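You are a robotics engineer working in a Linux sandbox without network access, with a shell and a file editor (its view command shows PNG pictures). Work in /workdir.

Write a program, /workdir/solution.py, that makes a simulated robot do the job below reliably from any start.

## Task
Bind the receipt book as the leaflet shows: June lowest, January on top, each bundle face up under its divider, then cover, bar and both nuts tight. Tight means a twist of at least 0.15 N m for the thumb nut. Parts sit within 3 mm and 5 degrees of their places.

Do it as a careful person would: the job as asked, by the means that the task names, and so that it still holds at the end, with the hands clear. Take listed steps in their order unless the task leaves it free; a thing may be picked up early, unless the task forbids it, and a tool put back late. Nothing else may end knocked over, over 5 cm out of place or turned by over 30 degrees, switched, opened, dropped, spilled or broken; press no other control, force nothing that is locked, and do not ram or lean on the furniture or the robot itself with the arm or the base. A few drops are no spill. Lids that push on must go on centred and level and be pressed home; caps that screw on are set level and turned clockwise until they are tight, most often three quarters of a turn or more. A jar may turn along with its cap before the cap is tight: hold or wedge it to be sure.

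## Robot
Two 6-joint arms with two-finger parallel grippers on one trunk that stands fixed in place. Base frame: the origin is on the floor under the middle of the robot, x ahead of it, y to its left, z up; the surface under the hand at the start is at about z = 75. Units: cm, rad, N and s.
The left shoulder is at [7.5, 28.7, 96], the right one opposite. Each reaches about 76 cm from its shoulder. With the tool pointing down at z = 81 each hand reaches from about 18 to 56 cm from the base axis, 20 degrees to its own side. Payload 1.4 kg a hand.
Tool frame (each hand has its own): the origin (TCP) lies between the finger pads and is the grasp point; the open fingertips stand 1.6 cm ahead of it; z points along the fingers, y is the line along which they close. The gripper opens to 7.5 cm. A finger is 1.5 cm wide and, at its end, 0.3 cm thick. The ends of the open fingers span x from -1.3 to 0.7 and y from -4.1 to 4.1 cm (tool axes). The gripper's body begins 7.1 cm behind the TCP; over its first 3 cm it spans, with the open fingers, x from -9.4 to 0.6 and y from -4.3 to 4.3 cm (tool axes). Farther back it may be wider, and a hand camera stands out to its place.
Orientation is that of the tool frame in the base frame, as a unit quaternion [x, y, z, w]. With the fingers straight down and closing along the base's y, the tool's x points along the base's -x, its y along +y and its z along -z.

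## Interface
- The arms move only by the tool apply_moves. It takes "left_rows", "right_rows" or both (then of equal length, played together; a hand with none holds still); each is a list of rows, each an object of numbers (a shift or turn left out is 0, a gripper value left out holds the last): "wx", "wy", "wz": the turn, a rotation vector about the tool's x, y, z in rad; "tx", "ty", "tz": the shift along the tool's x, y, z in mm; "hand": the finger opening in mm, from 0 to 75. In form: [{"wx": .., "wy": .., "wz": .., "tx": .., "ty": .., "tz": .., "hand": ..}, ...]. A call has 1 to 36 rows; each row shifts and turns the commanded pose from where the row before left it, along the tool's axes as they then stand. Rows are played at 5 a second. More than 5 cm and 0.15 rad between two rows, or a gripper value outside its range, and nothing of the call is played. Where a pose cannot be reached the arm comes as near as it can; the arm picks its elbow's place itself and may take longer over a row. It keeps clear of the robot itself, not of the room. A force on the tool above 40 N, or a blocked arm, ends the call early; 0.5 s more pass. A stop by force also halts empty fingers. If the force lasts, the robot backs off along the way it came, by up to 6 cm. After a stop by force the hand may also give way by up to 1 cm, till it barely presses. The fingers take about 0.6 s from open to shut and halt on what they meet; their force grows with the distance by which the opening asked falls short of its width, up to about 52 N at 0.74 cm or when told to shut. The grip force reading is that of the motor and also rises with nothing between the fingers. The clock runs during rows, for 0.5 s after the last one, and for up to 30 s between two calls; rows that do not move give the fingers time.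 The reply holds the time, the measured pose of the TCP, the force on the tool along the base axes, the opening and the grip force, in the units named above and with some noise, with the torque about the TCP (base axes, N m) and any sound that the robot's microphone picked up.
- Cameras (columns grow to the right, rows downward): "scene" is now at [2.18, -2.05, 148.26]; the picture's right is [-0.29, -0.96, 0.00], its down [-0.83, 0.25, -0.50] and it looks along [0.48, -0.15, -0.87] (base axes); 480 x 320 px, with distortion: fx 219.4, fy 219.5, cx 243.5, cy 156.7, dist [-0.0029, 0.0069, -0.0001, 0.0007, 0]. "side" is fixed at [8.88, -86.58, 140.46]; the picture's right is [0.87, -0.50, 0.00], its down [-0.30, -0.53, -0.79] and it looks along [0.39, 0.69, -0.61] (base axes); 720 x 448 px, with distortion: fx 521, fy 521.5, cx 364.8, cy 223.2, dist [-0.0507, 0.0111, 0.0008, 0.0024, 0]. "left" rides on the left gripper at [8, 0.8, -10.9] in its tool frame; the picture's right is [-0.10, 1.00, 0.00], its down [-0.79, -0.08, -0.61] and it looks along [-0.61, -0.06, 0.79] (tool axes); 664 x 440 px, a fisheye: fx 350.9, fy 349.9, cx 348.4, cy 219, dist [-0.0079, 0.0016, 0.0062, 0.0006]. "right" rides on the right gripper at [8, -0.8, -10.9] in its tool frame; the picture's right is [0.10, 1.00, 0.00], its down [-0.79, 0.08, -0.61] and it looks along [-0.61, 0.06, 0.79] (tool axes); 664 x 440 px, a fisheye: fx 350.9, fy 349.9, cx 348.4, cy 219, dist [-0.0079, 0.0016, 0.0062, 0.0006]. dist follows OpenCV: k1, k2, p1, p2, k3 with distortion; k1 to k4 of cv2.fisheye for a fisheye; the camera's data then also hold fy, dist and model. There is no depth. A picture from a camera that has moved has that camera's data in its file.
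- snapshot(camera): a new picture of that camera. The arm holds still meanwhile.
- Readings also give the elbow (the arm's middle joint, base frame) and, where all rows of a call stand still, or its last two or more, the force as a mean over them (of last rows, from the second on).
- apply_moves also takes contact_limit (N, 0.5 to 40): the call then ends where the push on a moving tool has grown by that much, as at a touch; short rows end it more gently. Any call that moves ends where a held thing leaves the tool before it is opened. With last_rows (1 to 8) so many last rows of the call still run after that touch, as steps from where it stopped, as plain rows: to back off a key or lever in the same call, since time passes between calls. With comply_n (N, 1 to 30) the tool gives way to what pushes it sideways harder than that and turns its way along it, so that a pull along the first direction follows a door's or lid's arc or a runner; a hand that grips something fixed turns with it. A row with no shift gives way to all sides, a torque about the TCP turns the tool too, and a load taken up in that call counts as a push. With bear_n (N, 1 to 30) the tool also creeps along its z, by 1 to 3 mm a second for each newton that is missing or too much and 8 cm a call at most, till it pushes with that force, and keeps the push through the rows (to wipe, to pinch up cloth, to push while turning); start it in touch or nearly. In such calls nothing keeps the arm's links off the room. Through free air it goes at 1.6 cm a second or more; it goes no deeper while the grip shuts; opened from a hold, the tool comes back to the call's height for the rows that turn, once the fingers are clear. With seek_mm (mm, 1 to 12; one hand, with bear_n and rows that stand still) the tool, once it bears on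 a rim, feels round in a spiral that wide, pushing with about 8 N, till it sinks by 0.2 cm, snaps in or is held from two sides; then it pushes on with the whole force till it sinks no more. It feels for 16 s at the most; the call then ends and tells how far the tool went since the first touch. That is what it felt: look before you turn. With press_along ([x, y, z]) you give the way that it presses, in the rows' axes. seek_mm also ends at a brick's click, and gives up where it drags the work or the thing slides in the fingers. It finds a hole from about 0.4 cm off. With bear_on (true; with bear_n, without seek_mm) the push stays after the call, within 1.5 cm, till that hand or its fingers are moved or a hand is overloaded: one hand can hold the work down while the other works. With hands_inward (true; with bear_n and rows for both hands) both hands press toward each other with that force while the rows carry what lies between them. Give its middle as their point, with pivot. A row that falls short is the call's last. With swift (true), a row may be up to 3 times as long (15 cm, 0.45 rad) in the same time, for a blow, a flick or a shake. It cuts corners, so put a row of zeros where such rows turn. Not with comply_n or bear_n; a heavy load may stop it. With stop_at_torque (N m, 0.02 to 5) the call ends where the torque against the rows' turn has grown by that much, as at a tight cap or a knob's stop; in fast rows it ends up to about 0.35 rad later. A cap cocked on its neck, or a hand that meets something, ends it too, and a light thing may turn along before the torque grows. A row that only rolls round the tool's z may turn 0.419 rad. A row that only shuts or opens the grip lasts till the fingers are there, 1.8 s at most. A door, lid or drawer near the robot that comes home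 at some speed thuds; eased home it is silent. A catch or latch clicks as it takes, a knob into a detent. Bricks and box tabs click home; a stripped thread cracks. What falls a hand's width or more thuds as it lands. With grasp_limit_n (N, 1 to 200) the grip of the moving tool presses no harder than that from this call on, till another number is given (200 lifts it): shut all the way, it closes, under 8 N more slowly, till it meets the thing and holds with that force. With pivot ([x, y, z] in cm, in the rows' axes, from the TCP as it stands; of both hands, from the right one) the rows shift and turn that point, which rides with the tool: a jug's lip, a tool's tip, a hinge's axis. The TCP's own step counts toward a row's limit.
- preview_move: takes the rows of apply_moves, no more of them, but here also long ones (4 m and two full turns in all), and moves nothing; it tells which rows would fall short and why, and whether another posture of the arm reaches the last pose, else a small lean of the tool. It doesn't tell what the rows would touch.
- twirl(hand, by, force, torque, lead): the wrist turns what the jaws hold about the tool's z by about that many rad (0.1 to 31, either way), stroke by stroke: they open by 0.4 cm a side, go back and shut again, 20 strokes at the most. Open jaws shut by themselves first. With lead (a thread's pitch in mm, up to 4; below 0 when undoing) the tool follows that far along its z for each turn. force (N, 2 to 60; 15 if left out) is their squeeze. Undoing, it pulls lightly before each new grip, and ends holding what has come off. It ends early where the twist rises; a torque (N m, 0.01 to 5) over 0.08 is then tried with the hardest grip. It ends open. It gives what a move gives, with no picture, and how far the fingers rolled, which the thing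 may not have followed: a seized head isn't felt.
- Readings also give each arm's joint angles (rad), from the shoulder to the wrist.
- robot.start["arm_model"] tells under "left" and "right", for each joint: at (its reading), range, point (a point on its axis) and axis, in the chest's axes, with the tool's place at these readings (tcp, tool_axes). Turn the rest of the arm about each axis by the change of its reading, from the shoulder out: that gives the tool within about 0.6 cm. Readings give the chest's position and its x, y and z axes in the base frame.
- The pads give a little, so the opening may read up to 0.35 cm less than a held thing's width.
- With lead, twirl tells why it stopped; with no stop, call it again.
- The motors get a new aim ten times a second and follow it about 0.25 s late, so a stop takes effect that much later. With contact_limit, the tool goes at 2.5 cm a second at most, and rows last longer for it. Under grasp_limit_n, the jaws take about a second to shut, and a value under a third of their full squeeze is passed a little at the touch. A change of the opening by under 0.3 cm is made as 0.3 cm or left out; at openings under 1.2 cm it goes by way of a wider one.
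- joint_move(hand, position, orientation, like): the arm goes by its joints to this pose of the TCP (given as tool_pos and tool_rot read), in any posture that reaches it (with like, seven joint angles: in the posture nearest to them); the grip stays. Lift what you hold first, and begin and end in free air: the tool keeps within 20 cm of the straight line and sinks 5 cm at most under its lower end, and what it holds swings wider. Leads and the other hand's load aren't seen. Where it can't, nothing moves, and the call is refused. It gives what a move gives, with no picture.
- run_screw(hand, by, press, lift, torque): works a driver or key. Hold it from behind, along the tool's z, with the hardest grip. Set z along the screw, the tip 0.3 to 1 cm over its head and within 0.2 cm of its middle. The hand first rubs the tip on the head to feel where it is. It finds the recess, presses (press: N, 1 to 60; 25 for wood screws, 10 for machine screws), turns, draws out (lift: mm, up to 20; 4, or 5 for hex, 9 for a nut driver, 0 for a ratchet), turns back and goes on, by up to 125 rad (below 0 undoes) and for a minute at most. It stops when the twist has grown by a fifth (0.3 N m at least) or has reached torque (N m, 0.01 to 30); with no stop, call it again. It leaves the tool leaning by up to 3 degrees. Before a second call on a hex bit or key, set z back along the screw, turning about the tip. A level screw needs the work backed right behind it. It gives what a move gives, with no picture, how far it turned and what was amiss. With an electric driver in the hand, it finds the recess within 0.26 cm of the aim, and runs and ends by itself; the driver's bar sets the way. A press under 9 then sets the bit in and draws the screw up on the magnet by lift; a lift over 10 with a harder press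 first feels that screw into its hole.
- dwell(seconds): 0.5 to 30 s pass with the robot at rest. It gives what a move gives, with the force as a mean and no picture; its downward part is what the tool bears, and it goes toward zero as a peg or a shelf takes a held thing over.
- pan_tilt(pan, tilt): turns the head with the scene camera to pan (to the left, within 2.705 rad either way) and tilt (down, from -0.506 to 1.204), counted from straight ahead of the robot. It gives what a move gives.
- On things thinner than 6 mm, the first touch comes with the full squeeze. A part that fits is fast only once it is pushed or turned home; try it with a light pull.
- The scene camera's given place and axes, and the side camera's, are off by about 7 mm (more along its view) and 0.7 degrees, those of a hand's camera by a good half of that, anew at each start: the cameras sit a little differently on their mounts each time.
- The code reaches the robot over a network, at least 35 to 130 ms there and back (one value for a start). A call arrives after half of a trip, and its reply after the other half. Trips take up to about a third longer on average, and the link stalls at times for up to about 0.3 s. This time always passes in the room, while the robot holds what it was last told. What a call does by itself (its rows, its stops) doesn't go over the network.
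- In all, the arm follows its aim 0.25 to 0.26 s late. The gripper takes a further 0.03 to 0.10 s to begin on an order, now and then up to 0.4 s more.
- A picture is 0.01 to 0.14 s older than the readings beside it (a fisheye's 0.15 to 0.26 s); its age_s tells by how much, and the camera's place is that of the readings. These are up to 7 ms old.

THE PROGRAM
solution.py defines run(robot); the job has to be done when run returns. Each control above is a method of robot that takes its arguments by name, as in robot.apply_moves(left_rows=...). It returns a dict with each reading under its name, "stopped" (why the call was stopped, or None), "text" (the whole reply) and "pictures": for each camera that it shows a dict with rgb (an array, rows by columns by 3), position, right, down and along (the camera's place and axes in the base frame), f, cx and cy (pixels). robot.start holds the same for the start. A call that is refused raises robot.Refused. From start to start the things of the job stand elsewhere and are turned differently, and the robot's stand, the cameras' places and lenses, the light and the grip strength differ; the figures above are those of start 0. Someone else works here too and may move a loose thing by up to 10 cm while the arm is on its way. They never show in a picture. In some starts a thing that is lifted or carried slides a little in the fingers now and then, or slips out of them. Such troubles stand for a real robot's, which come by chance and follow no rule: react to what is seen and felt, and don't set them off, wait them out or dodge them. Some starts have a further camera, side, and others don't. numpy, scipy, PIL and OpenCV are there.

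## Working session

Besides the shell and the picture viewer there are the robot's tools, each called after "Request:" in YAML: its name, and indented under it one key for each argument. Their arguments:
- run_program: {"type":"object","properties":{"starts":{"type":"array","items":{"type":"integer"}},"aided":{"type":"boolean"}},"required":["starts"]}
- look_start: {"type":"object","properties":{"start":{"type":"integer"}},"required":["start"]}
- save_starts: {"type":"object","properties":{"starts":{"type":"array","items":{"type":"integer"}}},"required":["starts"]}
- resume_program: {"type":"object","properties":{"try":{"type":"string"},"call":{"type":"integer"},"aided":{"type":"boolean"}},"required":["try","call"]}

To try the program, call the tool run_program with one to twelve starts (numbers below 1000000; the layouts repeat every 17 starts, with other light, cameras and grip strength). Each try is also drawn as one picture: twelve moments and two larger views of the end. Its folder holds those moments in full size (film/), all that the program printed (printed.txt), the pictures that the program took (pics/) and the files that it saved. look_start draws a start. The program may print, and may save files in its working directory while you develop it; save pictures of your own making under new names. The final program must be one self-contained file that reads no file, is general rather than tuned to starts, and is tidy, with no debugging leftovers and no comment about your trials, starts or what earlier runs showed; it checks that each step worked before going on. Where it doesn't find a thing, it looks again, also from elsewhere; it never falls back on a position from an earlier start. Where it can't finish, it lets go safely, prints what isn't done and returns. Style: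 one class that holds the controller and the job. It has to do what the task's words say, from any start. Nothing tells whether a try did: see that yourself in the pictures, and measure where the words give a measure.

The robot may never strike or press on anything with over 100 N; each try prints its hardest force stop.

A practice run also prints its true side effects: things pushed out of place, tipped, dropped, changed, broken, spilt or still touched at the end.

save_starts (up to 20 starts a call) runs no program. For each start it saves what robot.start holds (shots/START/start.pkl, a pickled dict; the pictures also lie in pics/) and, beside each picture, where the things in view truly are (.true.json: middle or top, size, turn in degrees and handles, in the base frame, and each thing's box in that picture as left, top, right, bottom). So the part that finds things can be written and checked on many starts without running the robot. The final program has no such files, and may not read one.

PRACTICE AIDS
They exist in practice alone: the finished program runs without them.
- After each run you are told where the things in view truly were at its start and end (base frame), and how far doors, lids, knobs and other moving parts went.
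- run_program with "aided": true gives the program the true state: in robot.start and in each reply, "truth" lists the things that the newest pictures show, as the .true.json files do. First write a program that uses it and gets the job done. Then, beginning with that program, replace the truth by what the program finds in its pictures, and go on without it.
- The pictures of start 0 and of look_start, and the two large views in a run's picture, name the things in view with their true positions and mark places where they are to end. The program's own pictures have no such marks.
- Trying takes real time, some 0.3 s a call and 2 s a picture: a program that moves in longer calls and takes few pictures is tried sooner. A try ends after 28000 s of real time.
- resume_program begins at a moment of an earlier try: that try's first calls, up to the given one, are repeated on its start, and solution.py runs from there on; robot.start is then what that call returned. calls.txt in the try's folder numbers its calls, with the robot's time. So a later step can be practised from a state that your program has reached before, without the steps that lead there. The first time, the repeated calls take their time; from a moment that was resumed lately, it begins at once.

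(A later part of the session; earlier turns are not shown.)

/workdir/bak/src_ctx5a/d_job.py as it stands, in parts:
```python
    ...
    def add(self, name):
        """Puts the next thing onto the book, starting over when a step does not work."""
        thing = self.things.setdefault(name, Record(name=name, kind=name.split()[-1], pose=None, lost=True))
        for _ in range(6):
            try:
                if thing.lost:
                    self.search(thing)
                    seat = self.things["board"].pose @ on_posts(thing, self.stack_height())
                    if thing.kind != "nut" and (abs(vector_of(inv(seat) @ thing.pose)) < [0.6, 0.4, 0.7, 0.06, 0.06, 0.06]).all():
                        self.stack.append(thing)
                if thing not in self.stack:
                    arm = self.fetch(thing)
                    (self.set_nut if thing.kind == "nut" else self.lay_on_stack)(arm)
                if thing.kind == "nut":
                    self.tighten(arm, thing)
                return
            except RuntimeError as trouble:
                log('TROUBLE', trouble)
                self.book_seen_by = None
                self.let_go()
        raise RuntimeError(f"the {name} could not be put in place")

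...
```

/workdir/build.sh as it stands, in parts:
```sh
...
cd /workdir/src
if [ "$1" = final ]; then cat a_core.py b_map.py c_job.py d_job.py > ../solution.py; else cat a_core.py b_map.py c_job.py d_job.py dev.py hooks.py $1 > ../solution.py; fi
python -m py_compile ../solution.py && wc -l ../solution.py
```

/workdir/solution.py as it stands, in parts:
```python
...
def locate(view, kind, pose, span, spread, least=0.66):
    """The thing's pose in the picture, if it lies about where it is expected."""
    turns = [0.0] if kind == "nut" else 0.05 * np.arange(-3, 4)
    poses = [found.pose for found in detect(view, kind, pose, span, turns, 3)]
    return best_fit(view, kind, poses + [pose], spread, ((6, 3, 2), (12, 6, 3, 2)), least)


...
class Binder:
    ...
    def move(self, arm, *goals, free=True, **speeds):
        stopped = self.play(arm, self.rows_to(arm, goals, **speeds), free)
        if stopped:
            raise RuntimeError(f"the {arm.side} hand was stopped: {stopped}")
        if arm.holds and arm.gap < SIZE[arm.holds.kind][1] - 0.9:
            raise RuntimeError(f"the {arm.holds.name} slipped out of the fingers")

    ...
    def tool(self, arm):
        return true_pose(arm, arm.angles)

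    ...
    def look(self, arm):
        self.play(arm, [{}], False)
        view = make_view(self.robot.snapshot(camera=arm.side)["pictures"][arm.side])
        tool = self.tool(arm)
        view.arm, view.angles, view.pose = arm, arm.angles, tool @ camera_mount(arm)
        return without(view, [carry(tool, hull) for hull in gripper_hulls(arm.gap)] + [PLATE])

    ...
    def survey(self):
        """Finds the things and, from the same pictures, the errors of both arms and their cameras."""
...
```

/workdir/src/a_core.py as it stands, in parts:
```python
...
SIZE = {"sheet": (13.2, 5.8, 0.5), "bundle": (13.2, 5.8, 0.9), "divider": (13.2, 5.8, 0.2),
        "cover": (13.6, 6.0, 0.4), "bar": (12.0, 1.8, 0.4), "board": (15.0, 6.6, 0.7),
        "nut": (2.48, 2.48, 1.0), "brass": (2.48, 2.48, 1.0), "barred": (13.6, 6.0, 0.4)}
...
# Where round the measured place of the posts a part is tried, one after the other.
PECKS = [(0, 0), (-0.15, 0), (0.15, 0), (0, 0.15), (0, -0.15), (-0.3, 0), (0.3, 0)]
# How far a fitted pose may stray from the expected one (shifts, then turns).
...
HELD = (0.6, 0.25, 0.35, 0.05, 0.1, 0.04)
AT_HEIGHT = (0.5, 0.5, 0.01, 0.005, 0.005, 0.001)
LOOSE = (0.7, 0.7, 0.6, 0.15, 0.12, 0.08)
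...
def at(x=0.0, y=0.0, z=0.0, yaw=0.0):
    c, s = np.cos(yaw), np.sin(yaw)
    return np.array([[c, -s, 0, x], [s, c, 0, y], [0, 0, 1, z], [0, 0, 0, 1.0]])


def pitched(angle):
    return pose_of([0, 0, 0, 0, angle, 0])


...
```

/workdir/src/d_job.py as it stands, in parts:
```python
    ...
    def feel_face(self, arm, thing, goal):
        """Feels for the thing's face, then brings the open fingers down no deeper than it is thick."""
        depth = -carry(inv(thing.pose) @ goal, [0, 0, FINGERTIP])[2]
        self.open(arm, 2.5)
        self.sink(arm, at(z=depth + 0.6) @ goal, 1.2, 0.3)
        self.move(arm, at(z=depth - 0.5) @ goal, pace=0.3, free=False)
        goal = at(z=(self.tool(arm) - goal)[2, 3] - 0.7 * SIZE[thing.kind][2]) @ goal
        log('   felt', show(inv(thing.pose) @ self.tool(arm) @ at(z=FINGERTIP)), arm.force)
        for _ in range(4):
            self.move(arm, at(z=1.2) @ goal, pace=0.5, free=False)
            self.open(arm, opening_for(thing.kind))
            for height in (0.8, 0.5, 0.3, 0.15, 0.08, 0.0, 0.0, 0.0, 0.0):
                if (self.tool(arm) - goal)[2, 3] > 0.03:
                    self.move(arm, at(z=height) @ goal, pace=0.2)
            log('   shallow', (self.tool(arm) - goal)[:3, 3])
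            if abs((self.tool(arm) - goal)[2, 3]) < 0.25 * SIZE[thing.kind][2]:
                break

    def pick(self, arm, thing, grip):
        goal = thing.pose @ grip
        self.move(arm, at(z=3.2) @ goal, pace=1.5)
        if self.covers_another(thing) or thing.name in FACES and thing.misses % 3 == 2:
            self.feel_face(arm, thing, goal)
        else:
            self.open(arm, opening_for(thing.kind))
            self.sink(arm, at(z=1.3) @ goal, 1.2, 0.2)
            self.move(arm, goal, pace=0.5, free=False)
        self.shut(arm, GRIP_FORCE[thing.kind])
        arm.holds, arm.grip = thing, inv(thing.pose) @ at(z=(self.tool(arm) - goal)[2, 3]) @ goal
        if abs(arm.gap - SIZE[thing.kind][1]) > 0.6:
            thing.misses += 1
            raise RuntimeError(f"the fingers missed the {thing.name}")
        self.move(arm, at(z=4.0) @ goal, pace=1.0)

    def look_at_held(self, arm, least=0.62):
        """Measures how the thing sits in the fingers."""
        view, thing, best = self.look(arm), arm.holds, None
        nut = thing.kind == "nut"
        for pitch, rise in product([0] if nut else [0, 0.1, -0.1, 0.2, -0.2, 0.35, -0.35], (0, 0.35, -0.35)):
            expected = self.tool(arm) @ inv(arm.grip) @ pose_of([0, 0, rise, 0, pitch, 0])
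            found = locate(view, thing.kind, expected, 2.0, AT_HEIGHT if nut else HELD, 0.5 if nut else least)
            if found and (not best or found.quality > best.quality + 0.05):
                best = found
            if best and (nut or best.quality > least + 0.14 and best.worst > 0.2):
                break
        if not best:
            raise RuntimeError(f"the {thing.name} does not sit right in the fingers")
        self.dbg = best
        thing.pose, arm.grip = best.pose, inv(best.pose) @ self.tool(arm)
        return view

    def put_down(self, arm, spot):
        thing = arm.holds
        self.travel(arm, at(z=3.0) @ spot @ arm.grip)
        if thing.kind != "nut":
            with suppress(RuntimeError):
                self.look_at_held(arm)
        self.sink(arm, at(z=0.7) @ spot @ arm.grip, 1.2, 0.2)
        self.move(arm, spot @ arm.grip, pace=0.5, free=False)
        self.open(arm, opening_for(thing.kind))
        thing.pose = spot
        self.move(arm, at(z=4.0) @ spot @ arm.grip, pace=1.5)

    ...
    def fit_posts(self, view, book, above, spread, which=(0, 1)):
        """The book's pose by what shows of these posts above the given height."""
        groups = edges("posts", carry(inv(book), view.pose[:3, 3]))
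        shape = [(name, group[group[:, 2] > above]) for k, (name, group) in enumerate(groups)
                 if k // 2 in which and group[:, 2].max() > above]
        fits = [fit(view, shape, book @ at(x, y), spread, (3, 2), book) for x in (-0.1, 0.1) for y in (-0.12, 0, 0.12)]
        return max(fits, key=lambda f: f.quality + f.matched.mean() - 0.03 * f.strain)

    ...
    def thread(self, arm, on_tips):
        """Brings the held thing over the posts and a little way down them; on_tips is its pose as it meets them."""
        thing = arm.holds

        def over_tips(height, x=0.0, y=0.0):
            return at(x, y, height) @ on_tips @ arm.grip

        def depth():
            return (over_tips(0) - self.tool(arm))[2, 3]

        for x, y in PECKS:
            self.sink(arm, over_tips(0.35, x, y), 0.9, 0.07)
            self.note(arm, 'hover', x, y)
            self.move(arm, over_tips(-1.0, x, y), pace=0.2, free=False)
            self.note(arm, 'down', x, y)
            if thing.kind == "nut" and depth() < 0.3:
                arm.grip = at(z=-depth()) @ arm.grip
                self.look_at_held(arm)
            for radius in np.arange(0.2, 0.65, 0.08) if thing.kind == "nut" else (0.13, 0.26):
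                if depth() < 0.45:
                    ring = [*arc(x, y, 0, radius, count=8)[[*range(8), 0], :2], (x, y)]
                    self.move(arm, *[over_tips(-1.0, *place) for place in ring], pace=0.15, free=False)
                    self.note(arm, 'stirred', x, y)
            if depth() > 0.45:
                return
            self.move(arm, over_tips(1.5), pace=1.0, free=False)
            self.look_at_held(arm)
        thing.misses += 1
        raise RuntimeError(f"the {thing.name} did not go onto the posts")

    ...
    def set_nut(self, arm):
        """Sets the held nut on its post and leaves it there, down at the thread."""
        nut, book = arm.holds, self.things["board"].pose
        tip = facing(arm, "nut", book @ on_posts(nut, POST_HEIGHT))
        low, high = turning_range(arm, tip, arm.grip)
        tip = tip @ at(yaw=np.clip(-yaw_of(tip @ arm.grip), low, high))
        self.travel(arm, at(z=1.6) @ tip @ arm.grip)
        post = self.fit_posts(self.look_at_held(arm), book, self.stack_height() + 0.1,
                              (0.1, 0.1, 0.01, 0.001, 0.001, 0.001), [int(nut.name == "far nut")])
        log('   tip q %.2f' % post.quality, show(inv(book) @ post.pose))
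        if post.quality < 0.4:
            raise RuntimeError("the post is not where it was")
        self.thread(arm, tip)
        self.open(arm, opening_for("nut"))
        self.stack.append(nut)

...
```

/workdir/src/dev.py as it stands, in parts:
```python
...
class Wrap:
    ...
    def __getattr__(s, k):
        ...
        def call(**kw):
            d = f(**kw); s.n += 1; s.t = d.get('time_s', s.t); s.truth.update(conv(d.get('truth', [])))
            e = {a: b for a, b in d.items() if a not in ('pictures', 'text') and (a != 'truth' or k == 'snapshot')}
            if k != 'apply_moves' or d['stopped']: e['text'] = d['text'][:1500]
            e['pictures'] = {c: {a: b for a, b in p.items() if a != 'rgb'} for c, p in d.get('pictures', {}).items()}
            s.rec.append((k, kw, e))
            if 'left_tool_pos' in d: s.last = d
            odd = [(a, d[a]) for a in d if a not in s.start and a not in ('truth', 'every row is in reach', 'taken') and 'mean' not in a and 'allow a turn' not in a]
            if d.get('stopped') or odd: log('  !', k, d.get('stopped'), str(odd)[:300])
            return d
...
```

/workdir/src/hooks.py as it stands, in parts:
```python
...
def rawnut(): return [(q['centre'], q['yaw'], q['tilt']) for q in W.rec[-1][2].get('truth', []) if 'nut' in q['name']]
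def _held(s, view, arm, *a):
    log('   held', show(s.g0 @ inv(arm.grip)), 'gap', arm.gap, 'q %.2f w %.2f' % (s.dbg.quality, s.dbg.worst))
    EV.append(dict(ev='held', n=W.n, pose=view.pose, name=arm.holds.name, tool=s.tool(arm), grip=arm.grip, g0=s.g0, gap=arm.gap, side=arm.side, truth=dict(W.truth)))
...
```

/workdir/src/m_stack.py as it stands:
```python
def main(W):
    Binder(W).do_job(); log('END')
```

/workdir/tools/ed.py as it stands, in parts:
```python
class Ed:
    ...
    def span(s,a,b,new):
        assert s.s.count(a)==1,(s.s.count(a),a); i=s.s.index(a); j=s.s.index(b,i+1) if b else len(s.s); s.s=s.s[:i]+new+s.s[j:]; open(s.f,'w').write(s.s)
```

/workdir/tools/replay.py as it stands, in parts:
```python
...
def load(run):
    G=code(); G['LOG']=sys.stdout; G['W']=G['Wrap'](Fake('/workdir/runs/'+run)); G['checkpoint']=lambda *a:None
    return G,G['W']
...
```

```bash
cd /workdir/runs; ls -d 01[6-9]*; cut -c1-170 016_*/log.txt | head -50; cut -c1-170 017_*/log.txt | head -120
```

```text
016_start11
017_start19
[0 0] t 512.5
[2 514] == March divider right lean 12 relay
[5 517]    inspect True 1.2,-0.1,1.5mm 0.0,0.0,-0.7deg
[12 528]    felt -0.7,-0.6,0.3mm -0.0,168.1,-0.2deg [-1.  -0.7  7.7]
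[21 538]    shallow [-0.05  0.05 -0.04]
[22 540]    shut 5.76 7.2
[26 547]    held 0.5,0.3,-1.7mm -1.6,0.5,0.4deg gap 5.76 q 0.82 w 0.64
[33 555] == March divider right lean 12 
[36 558]    book right top q 0.91 w 0.83 posts q 0.88 w 0.85 top-in-book -0.7,0.1,44.1mm 0.1,0.1,-0.2deg | 407.5,-125.3,757.7mm -0.0,-0.0,-1.2deg
[39 561]    inspect True 2.8,1.0,3.5mm -0.6,2.7,-0.4deg
[46 570]    shut 5.78 10.9
[50 575]    held 0.9,0.8,4.3mm -0.0,1.0,-0.1deg gap 5.78 q 0.88 w 0.64
[60 584]    hover (0.00 0.00) 0.4,0.2,6.5mm -0.0,-0.1,0.1deg F [0.6 0.7 0. ] true 0.5,-0.9,8.0mm 0.0,0.0,1.0deg
[61 586]    down (0.00 0.00) 0.8,0.5,-1.7mm 0.2,-0.4,0.0deg F [-0.7  0.3  3.5] 
[62 588]    stirred (0.00 0.00) 0.4,1.0,-5.9mm 0.3,-0.5,0.3deg F [ 0.5 -0.3  1.1] 
[65 590]    held 1.3,0.9,5.1mm 1.7,18.0,-0.3deg gap 5.78 q 0.85 w 0.64
[65 590]    threaded 0.08 posts q 0.40 -0.1,0.6,0.0mm -0.0,-0.0,0.3deg
[65 590] TROUBLE the March divider is not on both posts
[70 597]    held 1.3,0.8,5.1mm 1.8,18.1,-0.4deg gap 5.78 q 0.92 w 0.64
[78 607] == March divider right lean 12 
[81 610]    book right top q 0.93 w 0.83 posts q 0.95 w 0.90 top-in-book -0.7,0.2,43.9mm 0.2,0.2,-0.1deg | 407.1,-124.7,757.7mm -0.0,-0.0,-1.2deg
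[84 613]    inspect True 1.9,1.7,0.0mm 0.3,1.1,0.4deg
[91 622]    shut 5.78 5.7
[95 626]    held -0.2,0.7,2.1mm -0.1,0.0,0.5deg gap 5.78 q 0.93 w 0.64
[101 631]    hover (0.00 0.00) -0.6,-0.2,4.3mm -0.2,-0.2,0.1deg F [-1.1  0.3 -0.2] true -0.5,-0.9,5.0mm 0.0,0.0,1.0deg
[102 634]    down (0.00 0.00) 0.2,-0.2,-6.0mm -0.1,-0.1,0.2deg F [-0.2  0.   1.4] 
[105 636]    held 0.3,0.7,6.0mm 2.9,13.8,-0.0deg gap 5.78 q 0.85 w 0.64
[105 636]    threaded 0.15 posts q 0.50 0.1,0.4,0.0mm -0.0,0.0,0.1deg
[105 636] TROUBLE the March divider is not on both posts
[110 642]    held 0.4,0.7,6.0mm 3.0,13.8,-0.1deg gap 5.78 q 0.89 w 0.64
[118 652] == March divider right lean 12 
[121 655]    book right top q 0.91 w 0.79 posts q 0.90 w 0.85 top-in-book -0.5,0.3,43.9mm 0.1,0.2,-0.0deg | 407.5,-124.8,757.8mm -0.0,-0.0,-1.3deg
[124 658]    inspect True 0.1,-0.7,-0.2mm -0.3,-0.4,-0.4deg
[131 669]    felt -19.4,0.0,0.8mm 0.0,167.9,0.3deg [-0.8 -0.3  2.3]
[140 679]    shallow [-0.13 -0.11 -0.33]
[146 685]    shallow [-0.1  -0.06 -0.14]
[153 693]    shallow [ 0.06 -0.   -0.01]
[154 696]    shut 5.76 6.6
[158 700]    held -0.1,0.8,-4.0mm 0.2,0.5,-0.2deg gap 5.76 q 0.78 w 0.50
[164 706]    hover (0.00 0.00) 0.1,0.0,4.9mm 0.0,-0.0,-0.0deg F [ 0.1 -0.2  0.1] true 0.5,0.1,6.0mm 0.0,0.0,1.0deg
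[165 708]    down (0.00 0.00) -0.2,0.1,-9.0mm 0.1,-0.2,0.0deg F [ 0.5 -0.2 -0.3] 
[168 710]    held -0.4,0.6,-3.6mm 1.0,0.4,-0.2deg gap 5.76 q 0.70 w 0.17
[168 710]    threaded -1.58 posts q 0.69 -0.0,1.0,0.1mm -0.0,-0.0,-0.0deg
[176 719]    book right top q 0.81 w 0.58 posts q 0.78 w 0.75 top-in-book -1.0,-0.7,46.7mm 0.4,0.5,-0.3deg | 407.4,-124.5,757.6mm -0.0,-0.0,-1.0deg
[176 719] END
[0 0] t 737.2
[4 742]    searched far nut 313.7,311.1,768.0mm 0.0,0.0,0.0deg
[10 751]    inspect True 1.3,0.2,0.4mm 0.0,0.0,2.5deg q 0.85 tilt 0 z 76.84 [([31.3, 30.7, 76.6], -90.0, 0)]
[18 763]    shut 2.45 13.9
[34 786]    shut 2.41 12.3
[44 797] spoiled [([27.9, 22.5, 77.9], -174.0, 90)]
[51 809]    shut 2.44 10.5
[61 821] spoiled [([27.9, 22.4, 77.5], 118.0, 180)]
[61 821] == far nut left lean 16 
[65 827]    book left top q 0.83 w 0.68 posts q 0.00 w 0.00 top-in-book -1.0,0.1,71.1mm 0.2,-0.3,-0.0deg | 416.5,-63.4,757.5mm 0.0,0.0,0.8deg
[71 834]    inspect True -2.4,1.2,-2.7mm -28.5,177.7,0.0deg q 0.83 tilt 180 z 77.43 [([27.9, 22.4, 77.5], 118.0, 180)]
[71 834] == far nut left lean 12 relay
[77 840]    inspect True -0.6,-0.4,1.3mm 0.0,0.0,0.0deg q 0.85 tilt 180 z 77.30 [([27.9, 22.4, 77.5], 118.0, 180)]
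[85 854]    shut 2.39 14.4
[94 867] == far nut left lean 48 relay
[101 876]    inspect True 0.5,1.7,-5.4mm 7.2,-9.1,71.4deg q 0.60 tilt 89 z 78.02 [([27.9, 22.9, 77.9], -162.0, 90)]
[101 876] == far nut left lean 49 relay
[107 885]    inspect True -1.2,-0.5,-0.2mm -0.5,0.8,0.0deg q 0.64 tilt 90 z 78.14 [([27.9, 22.9, 77.9], -162.0, 90)]
[115 902]    shut 2.46 14.2
[124 915] == far nut left lean 4 relay
[131 923]    inspect True -0.7,-3.1,-2.4mm -4.0,-8.1,52.9deg q 0.88 tilt 0 z 77.65 [([27.7, 22.2, 77.5], -91.0, 0)]
[131 923] == far nut left lean 15 
[137 929]    inspect True 0.2,0.3,0.7mm 0.0,0.0,0.1deg q 0.81 tilt 0 z 77.72 [([27.7, 22.2, 77.5], -91.0, 0)]
[145 943]    shut 2.35 12.5
[149 949]    held 2.0,-1.7,1.5mm 0.0,-0.0,-0.0deg gap 2.35 q 0.80 w 0.42
[149 949] OFFSET (0.25, 0)
[159 958]    hover (0.00 0.00) 2.5,-0.5,5.2mm -0.2,0.0,39.2deg F [-0.6 -0.9 -0.1] true -0.5,-1.0,7.0mm 0.0,0.0,53.0deg
[160 961]    down (0.00 0.00) 2.1,0.5,-9.9mm 0.1,-0.2,39.2deg F [ 1.3 -0.5  0. ] 
[162 961] board 410.5,-70.0,757.0mm 0.0,0.0,0.0deg [([45.0, -5.2, 84.3], -37.0, 0)]
[165 965]    held 2.0,-1.8,1.5mm 0.0,-0.0,-0.0deg gap 2.35 q 0.80 w 0.42
[165 965] OFFSET (0, 0.3)
[179 978]    hover (0.00 0.00) 0.2,3.1,2.4mm 0.1,-0.0,39.3deg F [ 0.9 -0.2  0.7] true -1.2,1.2,4.0mm 0.0,0.0,52.0deg
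[180 981]    down (0.00 0.00) 1.0,2.0,-8.4mm -0.3,-0.4,39.3deg F [ 0.8 -0.6  1.1] 
[182 981] board 409.5,-68.9,757.0mm 0.0,0.0,1.0deg [([44.9, -5.0, 84.5], -37.0, 1)]
[185 985]    held 2.2,-1.8,1.5mm -0.0,-0.0,-0.0deg gap 2.35 q 0.88 w 0.75
[185 985] OFFSET (-0.2, -0.3)
[191 990]    hover (0.00 0.00) -1.4,-3.1,4.6mm -0.1,-0.2,39.5deg F [-0.8  0.5 -0.6] true -3.3,-5.7,6.0mm 0.0,0.0,53.0deg
[192 993]    down (0.00 0.00) -1.4,-2.7,-1.9mm -0.1,-0.3,39.3deg F [-1.  -0.1  2.3] 
[194 994]    held 0.2,-0.0,3.4mm -0.0,-0.0,-0.0deg gap 2.35 q 0.83 w 0.42
[195 997]    stirred (0.00 0.00) -0.3,-4.7,0.4mm -0.6,-0.3,39.3deg F [ 1.2 -1.7  3.7] 
[196 1001]    stirred (0.00 0.00) 0.0,-4.6,0.2mm -0.7,-0.1,39.0deg F [0.8 0.8 2.8] 
[197 1006]    stirred (0.00 0.00) 0.1,-5.0,0.4mm -0.8,-0.2,38.9deg F [0.4 1.  1.7] 
[198 1011]    stirred (0.00 0.00) 1.7,-4.6,0.3mm -0.8,-0.4,39.3deg F [ 0.6 -1.4  1.9] 
[199 1018]    stirred (0.00 0.00) 3.9,-5.3,-3.5mm -0.9,-0.5,39.5deg F [ 1.3 -0.1  1.1] 
[200 1025]    stirred (0.00 0.00) -0.2,-7.2,-2.9mm -1.0,0.1,39.2deg F [ 2.2 -3.3  1.6] 
[203 1027]    held 0.2,0.0,3.4mm -0.0,0.0,-0.0deg gap 2.35 q 0.85 w 0.50
[209 1032]    hover (-0.15 0.00) -3.5,-3.4,6.1mm -0.3,-0.1,39.2deg F [-0.9  0.   0.2] true -2.3,-5.8,6.0mm 0.0,0.0,52.0deg
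[210 1035]    down (-0.15 0.00) -3.3,-3.8,-0.2mm -0.5,-0.4,39.3deg F [-0.4  0.2  2.3] 
[212 1036]    held 0.0,0.1,3.7mm -0.0,0.0,-0.0deg gap 2.35 q 0.89 w 0.75
[213 1039]    stirred (-0.15 0.00) -2.7,-3.9,-0.0mm 0.0,-0.3,39.2deg F [-0.5  0.6  2.1] 
[214 1043]    stirred (-0.15 0.00) -2.3,-4.3,0.4mm -0.3,-0.5,39.4deg F [ 1.8 -2.2  4.9] 
[215 1048]    stirred (-0.15 0.00) 0.7,-4.7,0.2mm -0.9,-0.9,39.5deg F [ 0.6 -0.5  4. ] 
[216 1054]    stirred (-0.15 0.00) 0.7,-5.0,0.3mm -0.8,-0.9,39.5deg F [ 1.6 -1.1  4.5] 
[217 1060]    stirred (-0.15 0.00) 0.9,-5.0,0.2mm -1.0,-0.8,39.4deg F [-0.3 -0.5  2.7] 
[218 1068]    stirred (-0.15 0.00) 1.1,-5.2,0.2mm -0.8,-0.7,39.3deg F [ 0.6 -0.7  3.4] 
[221 1070]    held -0.0,0.2,3.6mm -0.0,0.1,-0.0deg gap 2.35 q 0.82 w 0.50
[231 1079]    hover (0.15 0.00) -1.0,-2.8,3.2mm 0.1,0.0,39.1deg F [ 0.2 -0.3 -1.1] true -1.3,-4.8,3.0mm 0.0,0.0,52.0deg
[232 1081]    down (0.15 0.00) 0.0,-3.8,0.2mm -0.7,-0.4,39.3deg F [-0.1 -0.1  3.4] 
[234 1082]    held 0.2,-0.2,3.5mm -0.0,0.1,-0.0deg gap 2.35 q 0.82 w 0.58
[235 1085]    stirred (0.15 0.00) 2.2,-5.0,0.2mm -0.8,-0.4,39.4deg F [-0.5  0.4  1.9] 
[236 1089]    stirred (0.15 0.00) 2.3,-5.2,0.3mm -0.8,-0.7,39.4deg F [-0.5 -1.5  2.7] 
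[237 1094]    stirred (0.15 0.00) 3.7,-6.0,-3.6mm -1.1,-0.5,39.3deg F [ 1.1 -0.4  1.2] 
[238 1100]    stirred (0.15 0.00) 4.0,-5.9,-3.8mm -0.9,-0.5,39.4deg F [1.2 0.9 1.3] 
[239 1106]    stirred (0.15 0.00) 4.0,-5.9,-3.6mm -1.0,-0.5,39.4deg F [ 1.2 -0.5  2.5] 
[240 1114]    stirred (0.15 0.00) 5.9,-6.2,-3.1mm -1.4,-0.9,39.5deg F [ 3.2 -1.7  0.9] 
[243 1116]    held 0.2,-0.0,3.5mm 0.0,0.1,-0.0deg gap 2.35 q 0.85 w 0.50
[253 1125]    hover (0.00 0.15) -1.9,-1.2,3.5mm -0.2,0.2,39.5deg F [ 1.3 -1.1 -0.4] true -2.2,-3.8,3.0mm 0.0,0.0,52.0deg
[254 1128]    down (0.00 0.15) -2.6,-1.1,-0.1mm -0.3,-0.2,39.2deg F [-0.9 -0.4  4.3] 
[256 1128]    held 0.2,-0.0,3.6mm 0.0,0.2,-0.0deg gap 2.35 q 0.84 w 0.67
[257 1132]    stirred (0.00 0.15) -1.7,-1.8,0.3mm -0.3,-0.6,39.1deg F [ 1.6 -2.1  2.3] 
[258 1136]    stirred (0.00 0.15) 0.3,-2.7,0.2mm -0.8,-0.7,39.1deg F [ 0.3 -0.7  2.7] 
[259 1140]    stirred (0.00 0.15) 0.3,-3.0,0.2mm -0.7,-0.9,39.2deg F [ 0.1 -0.3  3.2] 
[260 1146]    stirred (0.00 0.15) 1.3,-3.6,0.1mm -0.8,-0.4,39.1deg F [0.  0.4 2.1] 
[261 1152]    stirred (0.00 0.15) 1.1,-3.7,0.0mm -1.1,-0.8,39.1deg F [0.2 0.7 3.3] 
[262 1160]    stirred (0.00 0.15) 0.6,-4.0,0.1mm -1.0,-0.8,39.0deg F [ 0.6 -1.1  4.2] 
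[265 1162]    held 0.2,-0.0,3.6mm 0.1,0.2,-0.0deg gap 2.35 q 0.91 w 0.75
[271 1168]    hover (0.00 -0.15) -2.1,-4.8,3.6mm -0.0,-0.2,39.2deg F [ 0.5 -0.8 -0.6] true -2.3,-6.8,2.0mm 0.0,0.0,52.0deg
[272 1170]    down (0.00 -0.15) -1.9,-3.9,-0.1mm -0.3,-0.2,39.3deg F [-0.6 -0.8  5. ] 
[274 1171]    held 0.0,0.0,3.7mm 0.1,0.2,-0.0deg gap 2.35 q 0.87 w 0.67
[275 1174]    stirred (0.00 -0.15) -2.2,-4.8,0.0mm -0.2,-0.2,39.1deg F [0.  0.2 2.4] 
[276 1178]    stirred (0.00 -0.15) -2.1,-5.2,-0.2mm -0.0,-0.3,39.1deg F [-2.1  1.1  3.3] 
[277 1182]    stirred (0.00 -0.15) -1.2,-5.0,0.1mm -0.4,-0.3,39.1deg F [ 0.4 -0.3  3.8] 
[278 1188]    stirred (0.00 -0.15) 1.5,-6.5,0.2mm -0.8,-0.9,39.3deg F [ 0.9 -0.3  3.2] 
[279 1194]    stirred (0.00 -0.15) 1.6,-6.7,0.7mm -0.9,-0.8,39.3deg F [ 2.5 -2.2  4.3] 
[280 1202]    stirred (0.00 -0.15) 1.6,-6.7,0.2mm -1.2,-0.8,39.2deg F [ 1.2 -0.1  3.5] 
[283 1204]    held 0.0,0.1,3.7mm 0.1,0.3,-0.0deg gap 2.35 q 0.83 w 0.62
[289 1209]    hover (-0.30 0.00) -4.8,-3.4,3.9mm -0.3,0.0,39.4deg F [ 1.6 -0.8 -0.2] true -5.5,-4.0,4.0mm 0.0,0.0,53.0deg
[290 1211]    down (-0.30 0.00) -5.1,-3.2,-0.3mm -0.5,-0.5,38.9deg F [-3.3  2.8  0.7] 
[292 1212]    held -0.4,0.5,4.1mm 0.1,0.3,-0.0deg gap 2.35 q 0.80 w 0.62
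[293 1215]    stirred (-0.30 0.00) -3.3,-4.7,0.5mm -0.8,-0.6,39.2deg F [-0.2  0.2  1.7] 
[294 1219]    stirred (-0.30 0.00) -2.8,-5.1,0.7mm -0.9,-0.6,39.1deg F [0.8 0.2 2.7] 
[295 1224]    stirred (-0.30 0.00) -2.4,-5.2,0.6mm -0.9,-0.7,39.0deg F [ 1.4 -0.4  2.3] 
[296 1230]    stirred (-0.30 0.00) -2.3,-5.4,0.7mm -0.8,-0.6,39.1deg F [ 0.8 -0.6  2.4] 
[297 1236]    stirred (-0.30 0.00) -2.8,-6.3,0.9mm -0.9,-0.5,39.0deg F [ 1.1 -1.3  2.6] 
[298 1244]    stirred (-0.30 0.00) -2.1,-5.8,0.6mm -1.0,-0.6,39.0deg F [ 0.8 -0.8  2.3] 
[301 1246]    held -0.4,0.5,4.1mm 0.2,0.3,-0.0deg gap 2.35 q 0.91 w 0.75
[311 1255]    hover (0.30 0.00) 1.1,-3.2,1.9mm -0.1,-0.1,39.2deg F [ 1.1 -0.9  0.1] true 0.5,-3.0,0.0mm 0.0,0.0,53.0deg
[312 1257]    down (0.30 0.00) 0.9,-3.1,0.1mm -0.1,-0.3,39.0deg F [0.2 0.4 4.4] 
[314 1258]    held -0.2,0.3,4.0mm 0.2,0.4,-0.0deg gap 2.35 q 0.87 w 0.67
[315 1261]    stirred (0.30 0.00) 2.1,-2.9,0.3mm -0.3,-0.4,39.2deg F [ 0.2 -0.4  3.4] 
[316 1265]    stirred (0.30 0.00) 2.8,-4.3,0.6mm -0.7,-0.4,39.2deg F [ 0.8 -0.8  3.3] 
[317 1270]    stirred (0.30 0.00) 3.4,-4.3,0.5mm -0.6,-0.6,39.3deg F [0.2 0.5 3.3] 
[318 1275]    stirred (0.30 0.00) 3.2,-5.0,0.4mm -0.6,-0.5,39.3deg F [1.3 0.  2.5] 
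[319 1282]    stirred (0.30 0.00) 3.5,-4.9,0.6mm -1.0,-0.6,39.3deg F [ 0.5 -0.8  2.8] 
[320 1289]    stirred (0.30 0.00) 4.2,-5.3,0.5mm -0.9,-0.6,39.3deg F [ 1.3 -0.2  4. ] 
[323 1291]    held -0.2,0.2,4.0mm 0.2,0.4,-0.0deg gap 2.35 q 0.83 w 0.75
[323 1291] Traceback (most recent call last):
  File "solution.py", line 1458, in run
    main(W)
    ~~~~^^^
  File "solution.py", line 1527, in main
    log('OFFSET', off); s.thread(arm, at(*off) @ tip); s.look(arm); log('board', show(W.truth['board']), rawnut())
                        ~~~~~~~~^^^^^^^^^^^^^^^^^^^^^
  File "solution.py", line 1190, in thread
    raise RuntimeError(f"the {thing.name} did not go onto the posts")
RuntimeError: the far nut did not go onto the posts
```

```bash
cd /workdir/tools && cat > e4.py <<'E'
from ed import Ed
a=Ed('a_core.py')
a('PECKS = [(0, 0), (-0.15, 0), (0.15, 0), (0, 0.15), (0, -0.15), (-0.3, 0), (0.3, 0)]','''PECKS = [(0, 0), (-0.16, 0), (0.16, 0), (0, 0.16), (0, -0.16), (-0.3, 0), (0.3, 0),
         (-0.18, 0.2), (0.18, -0.2), (0.18, 0.2), (-0.18, -0.2), (0, 0.32), (0, -0.32)]''')
a('''AT_HEIGHT = (0.5''','''HELD_NUT = (0.12, 0.12, 0.25, 0.005, 0.005, 0.001)
AT_HEIGHT = (0.5''')
d=Ed('d_job.py')
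d.span('''    def look_at_held(''','''    def put_down''','''    def look_at_held(self, arm, least=0.62, spreads=(AT_HEIGHT,)):
        """Measures how the thing sits in the fingers; spreads tell how well that is known of a nut."""
        view, thing, best = self.look(arm), arm.holds, None
        if thing.kind == "nut":
            least, trials = 0.5, product([0], (0, 0.35, -0.35), spreads)
        else:
            trials = product([0, 0.1, -0.1, 0.2, -0.2, 0.35, -0.35], (0, 0.35, -0.35), [HELD])
        for pitch, rise, spread in trials:
            expected = self.tool(arm) @ inv(arm.grip) @ at(z=rise) @ pitched(pitch)
            found = locate(view, thing.kind, expected, 2.0, spread, least)
            if found and (not best or found.quality > best.quality + 0.05):
                best = found
            if best and (thing.kind == "nut" or best.quality > least + 0.14 and best.worst > 0.2):
                break
        if not best:
            raise RuntimeError(f"the {thing.name} does not sit right in the fingers")
        self.dbg = best
        thing.pose, arm.grip = best.pose, inv(best.pose) @ self.tool(arm)
        return view

''')
d('''        post = self.fit_posts(self.look_at_held(arm), book,''','''        post = self.fit_posts(self.look_at_held(arm, spreads=(HELD_NUT, AT_HEIGHT)), book,''')
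d('''        for x, y in PECKS:''','''        for x, y in PECKS if thing.kind == "nut" else PECKS[:7]:''')
d('''np.arange(0.2, 0.65, 0.08) if thing.kind == "nut" else (0.13, 0.26):''','''(0.13, 0.26):''')
d('''        goal = at(z=(self.tool(arm) - goal)[2, 3] - 0.7 * SIZE[thing.kind][2]) @ goal
''','''        bent = 0.012 * arm.force[2]
        goal = at(z=(self.tool(arm) - goal)[2, 3] + bent - 0.65 * SIZE[thing.kind][2]) @ goal
''')
d('''        for _ in range(4):
            self.move(arm, at(z=1.2) @ goal''','''        for _ in range(6):
            self.move(arm, at(z=1.2) @ goal''')
d('thing.misses % 3 == 2','thing.misses % 2')
v=Ed('dev.py')
v("""            d = f(**kw); s.n += 1""","""            if s.t > 2700: raise SystemError('watchdog')
            d = f(**kw); s.n += 1""")
h=Ed('hooks.py')
h("def _held(s, view, arm, *a):","def _held(s, view, arm, *a, **k):")
E
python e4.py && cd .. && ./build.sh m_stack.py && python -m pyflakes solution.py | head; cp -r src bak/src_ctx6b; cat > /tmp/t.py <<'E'
import sys; sys.path.insert(0,'/workdir/tools')
from replay import *
G,W=load('015_start19'); s=G['Binder'](W); s.survey()
E
timeout 500 python /tmp/t.py | cut -c1-200
```

```text
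1506 ../solution.py
[56 74] left errors/spread [-0.96 -0.47 -0.76  0.43 -0.64 -0.59 -0.81  0.26  1.03  0.09 -0.35 -0.05 -0.96  0.72 -0.49 -0.57 -0.96 -0.28 -0.6   0.62]
[56 74] right errors/spread [ 0.28  0.04 -0.91 -1.68 -0.4   0.45 -0.8   0.14 -1.03 -0.09  0.23 -0.95 -1.24  0.21  1.05 -0.57 -2.74 -1.27  0.51 -0.59]
[56 74] missing ['cover', 'bar', 'far nut', 'near nut']
[56 74] gauge err 8.7,7.7,-0.2mm -0.2,-0.0,0.9deg wrong []
python3.13: No module named pyflakes
```

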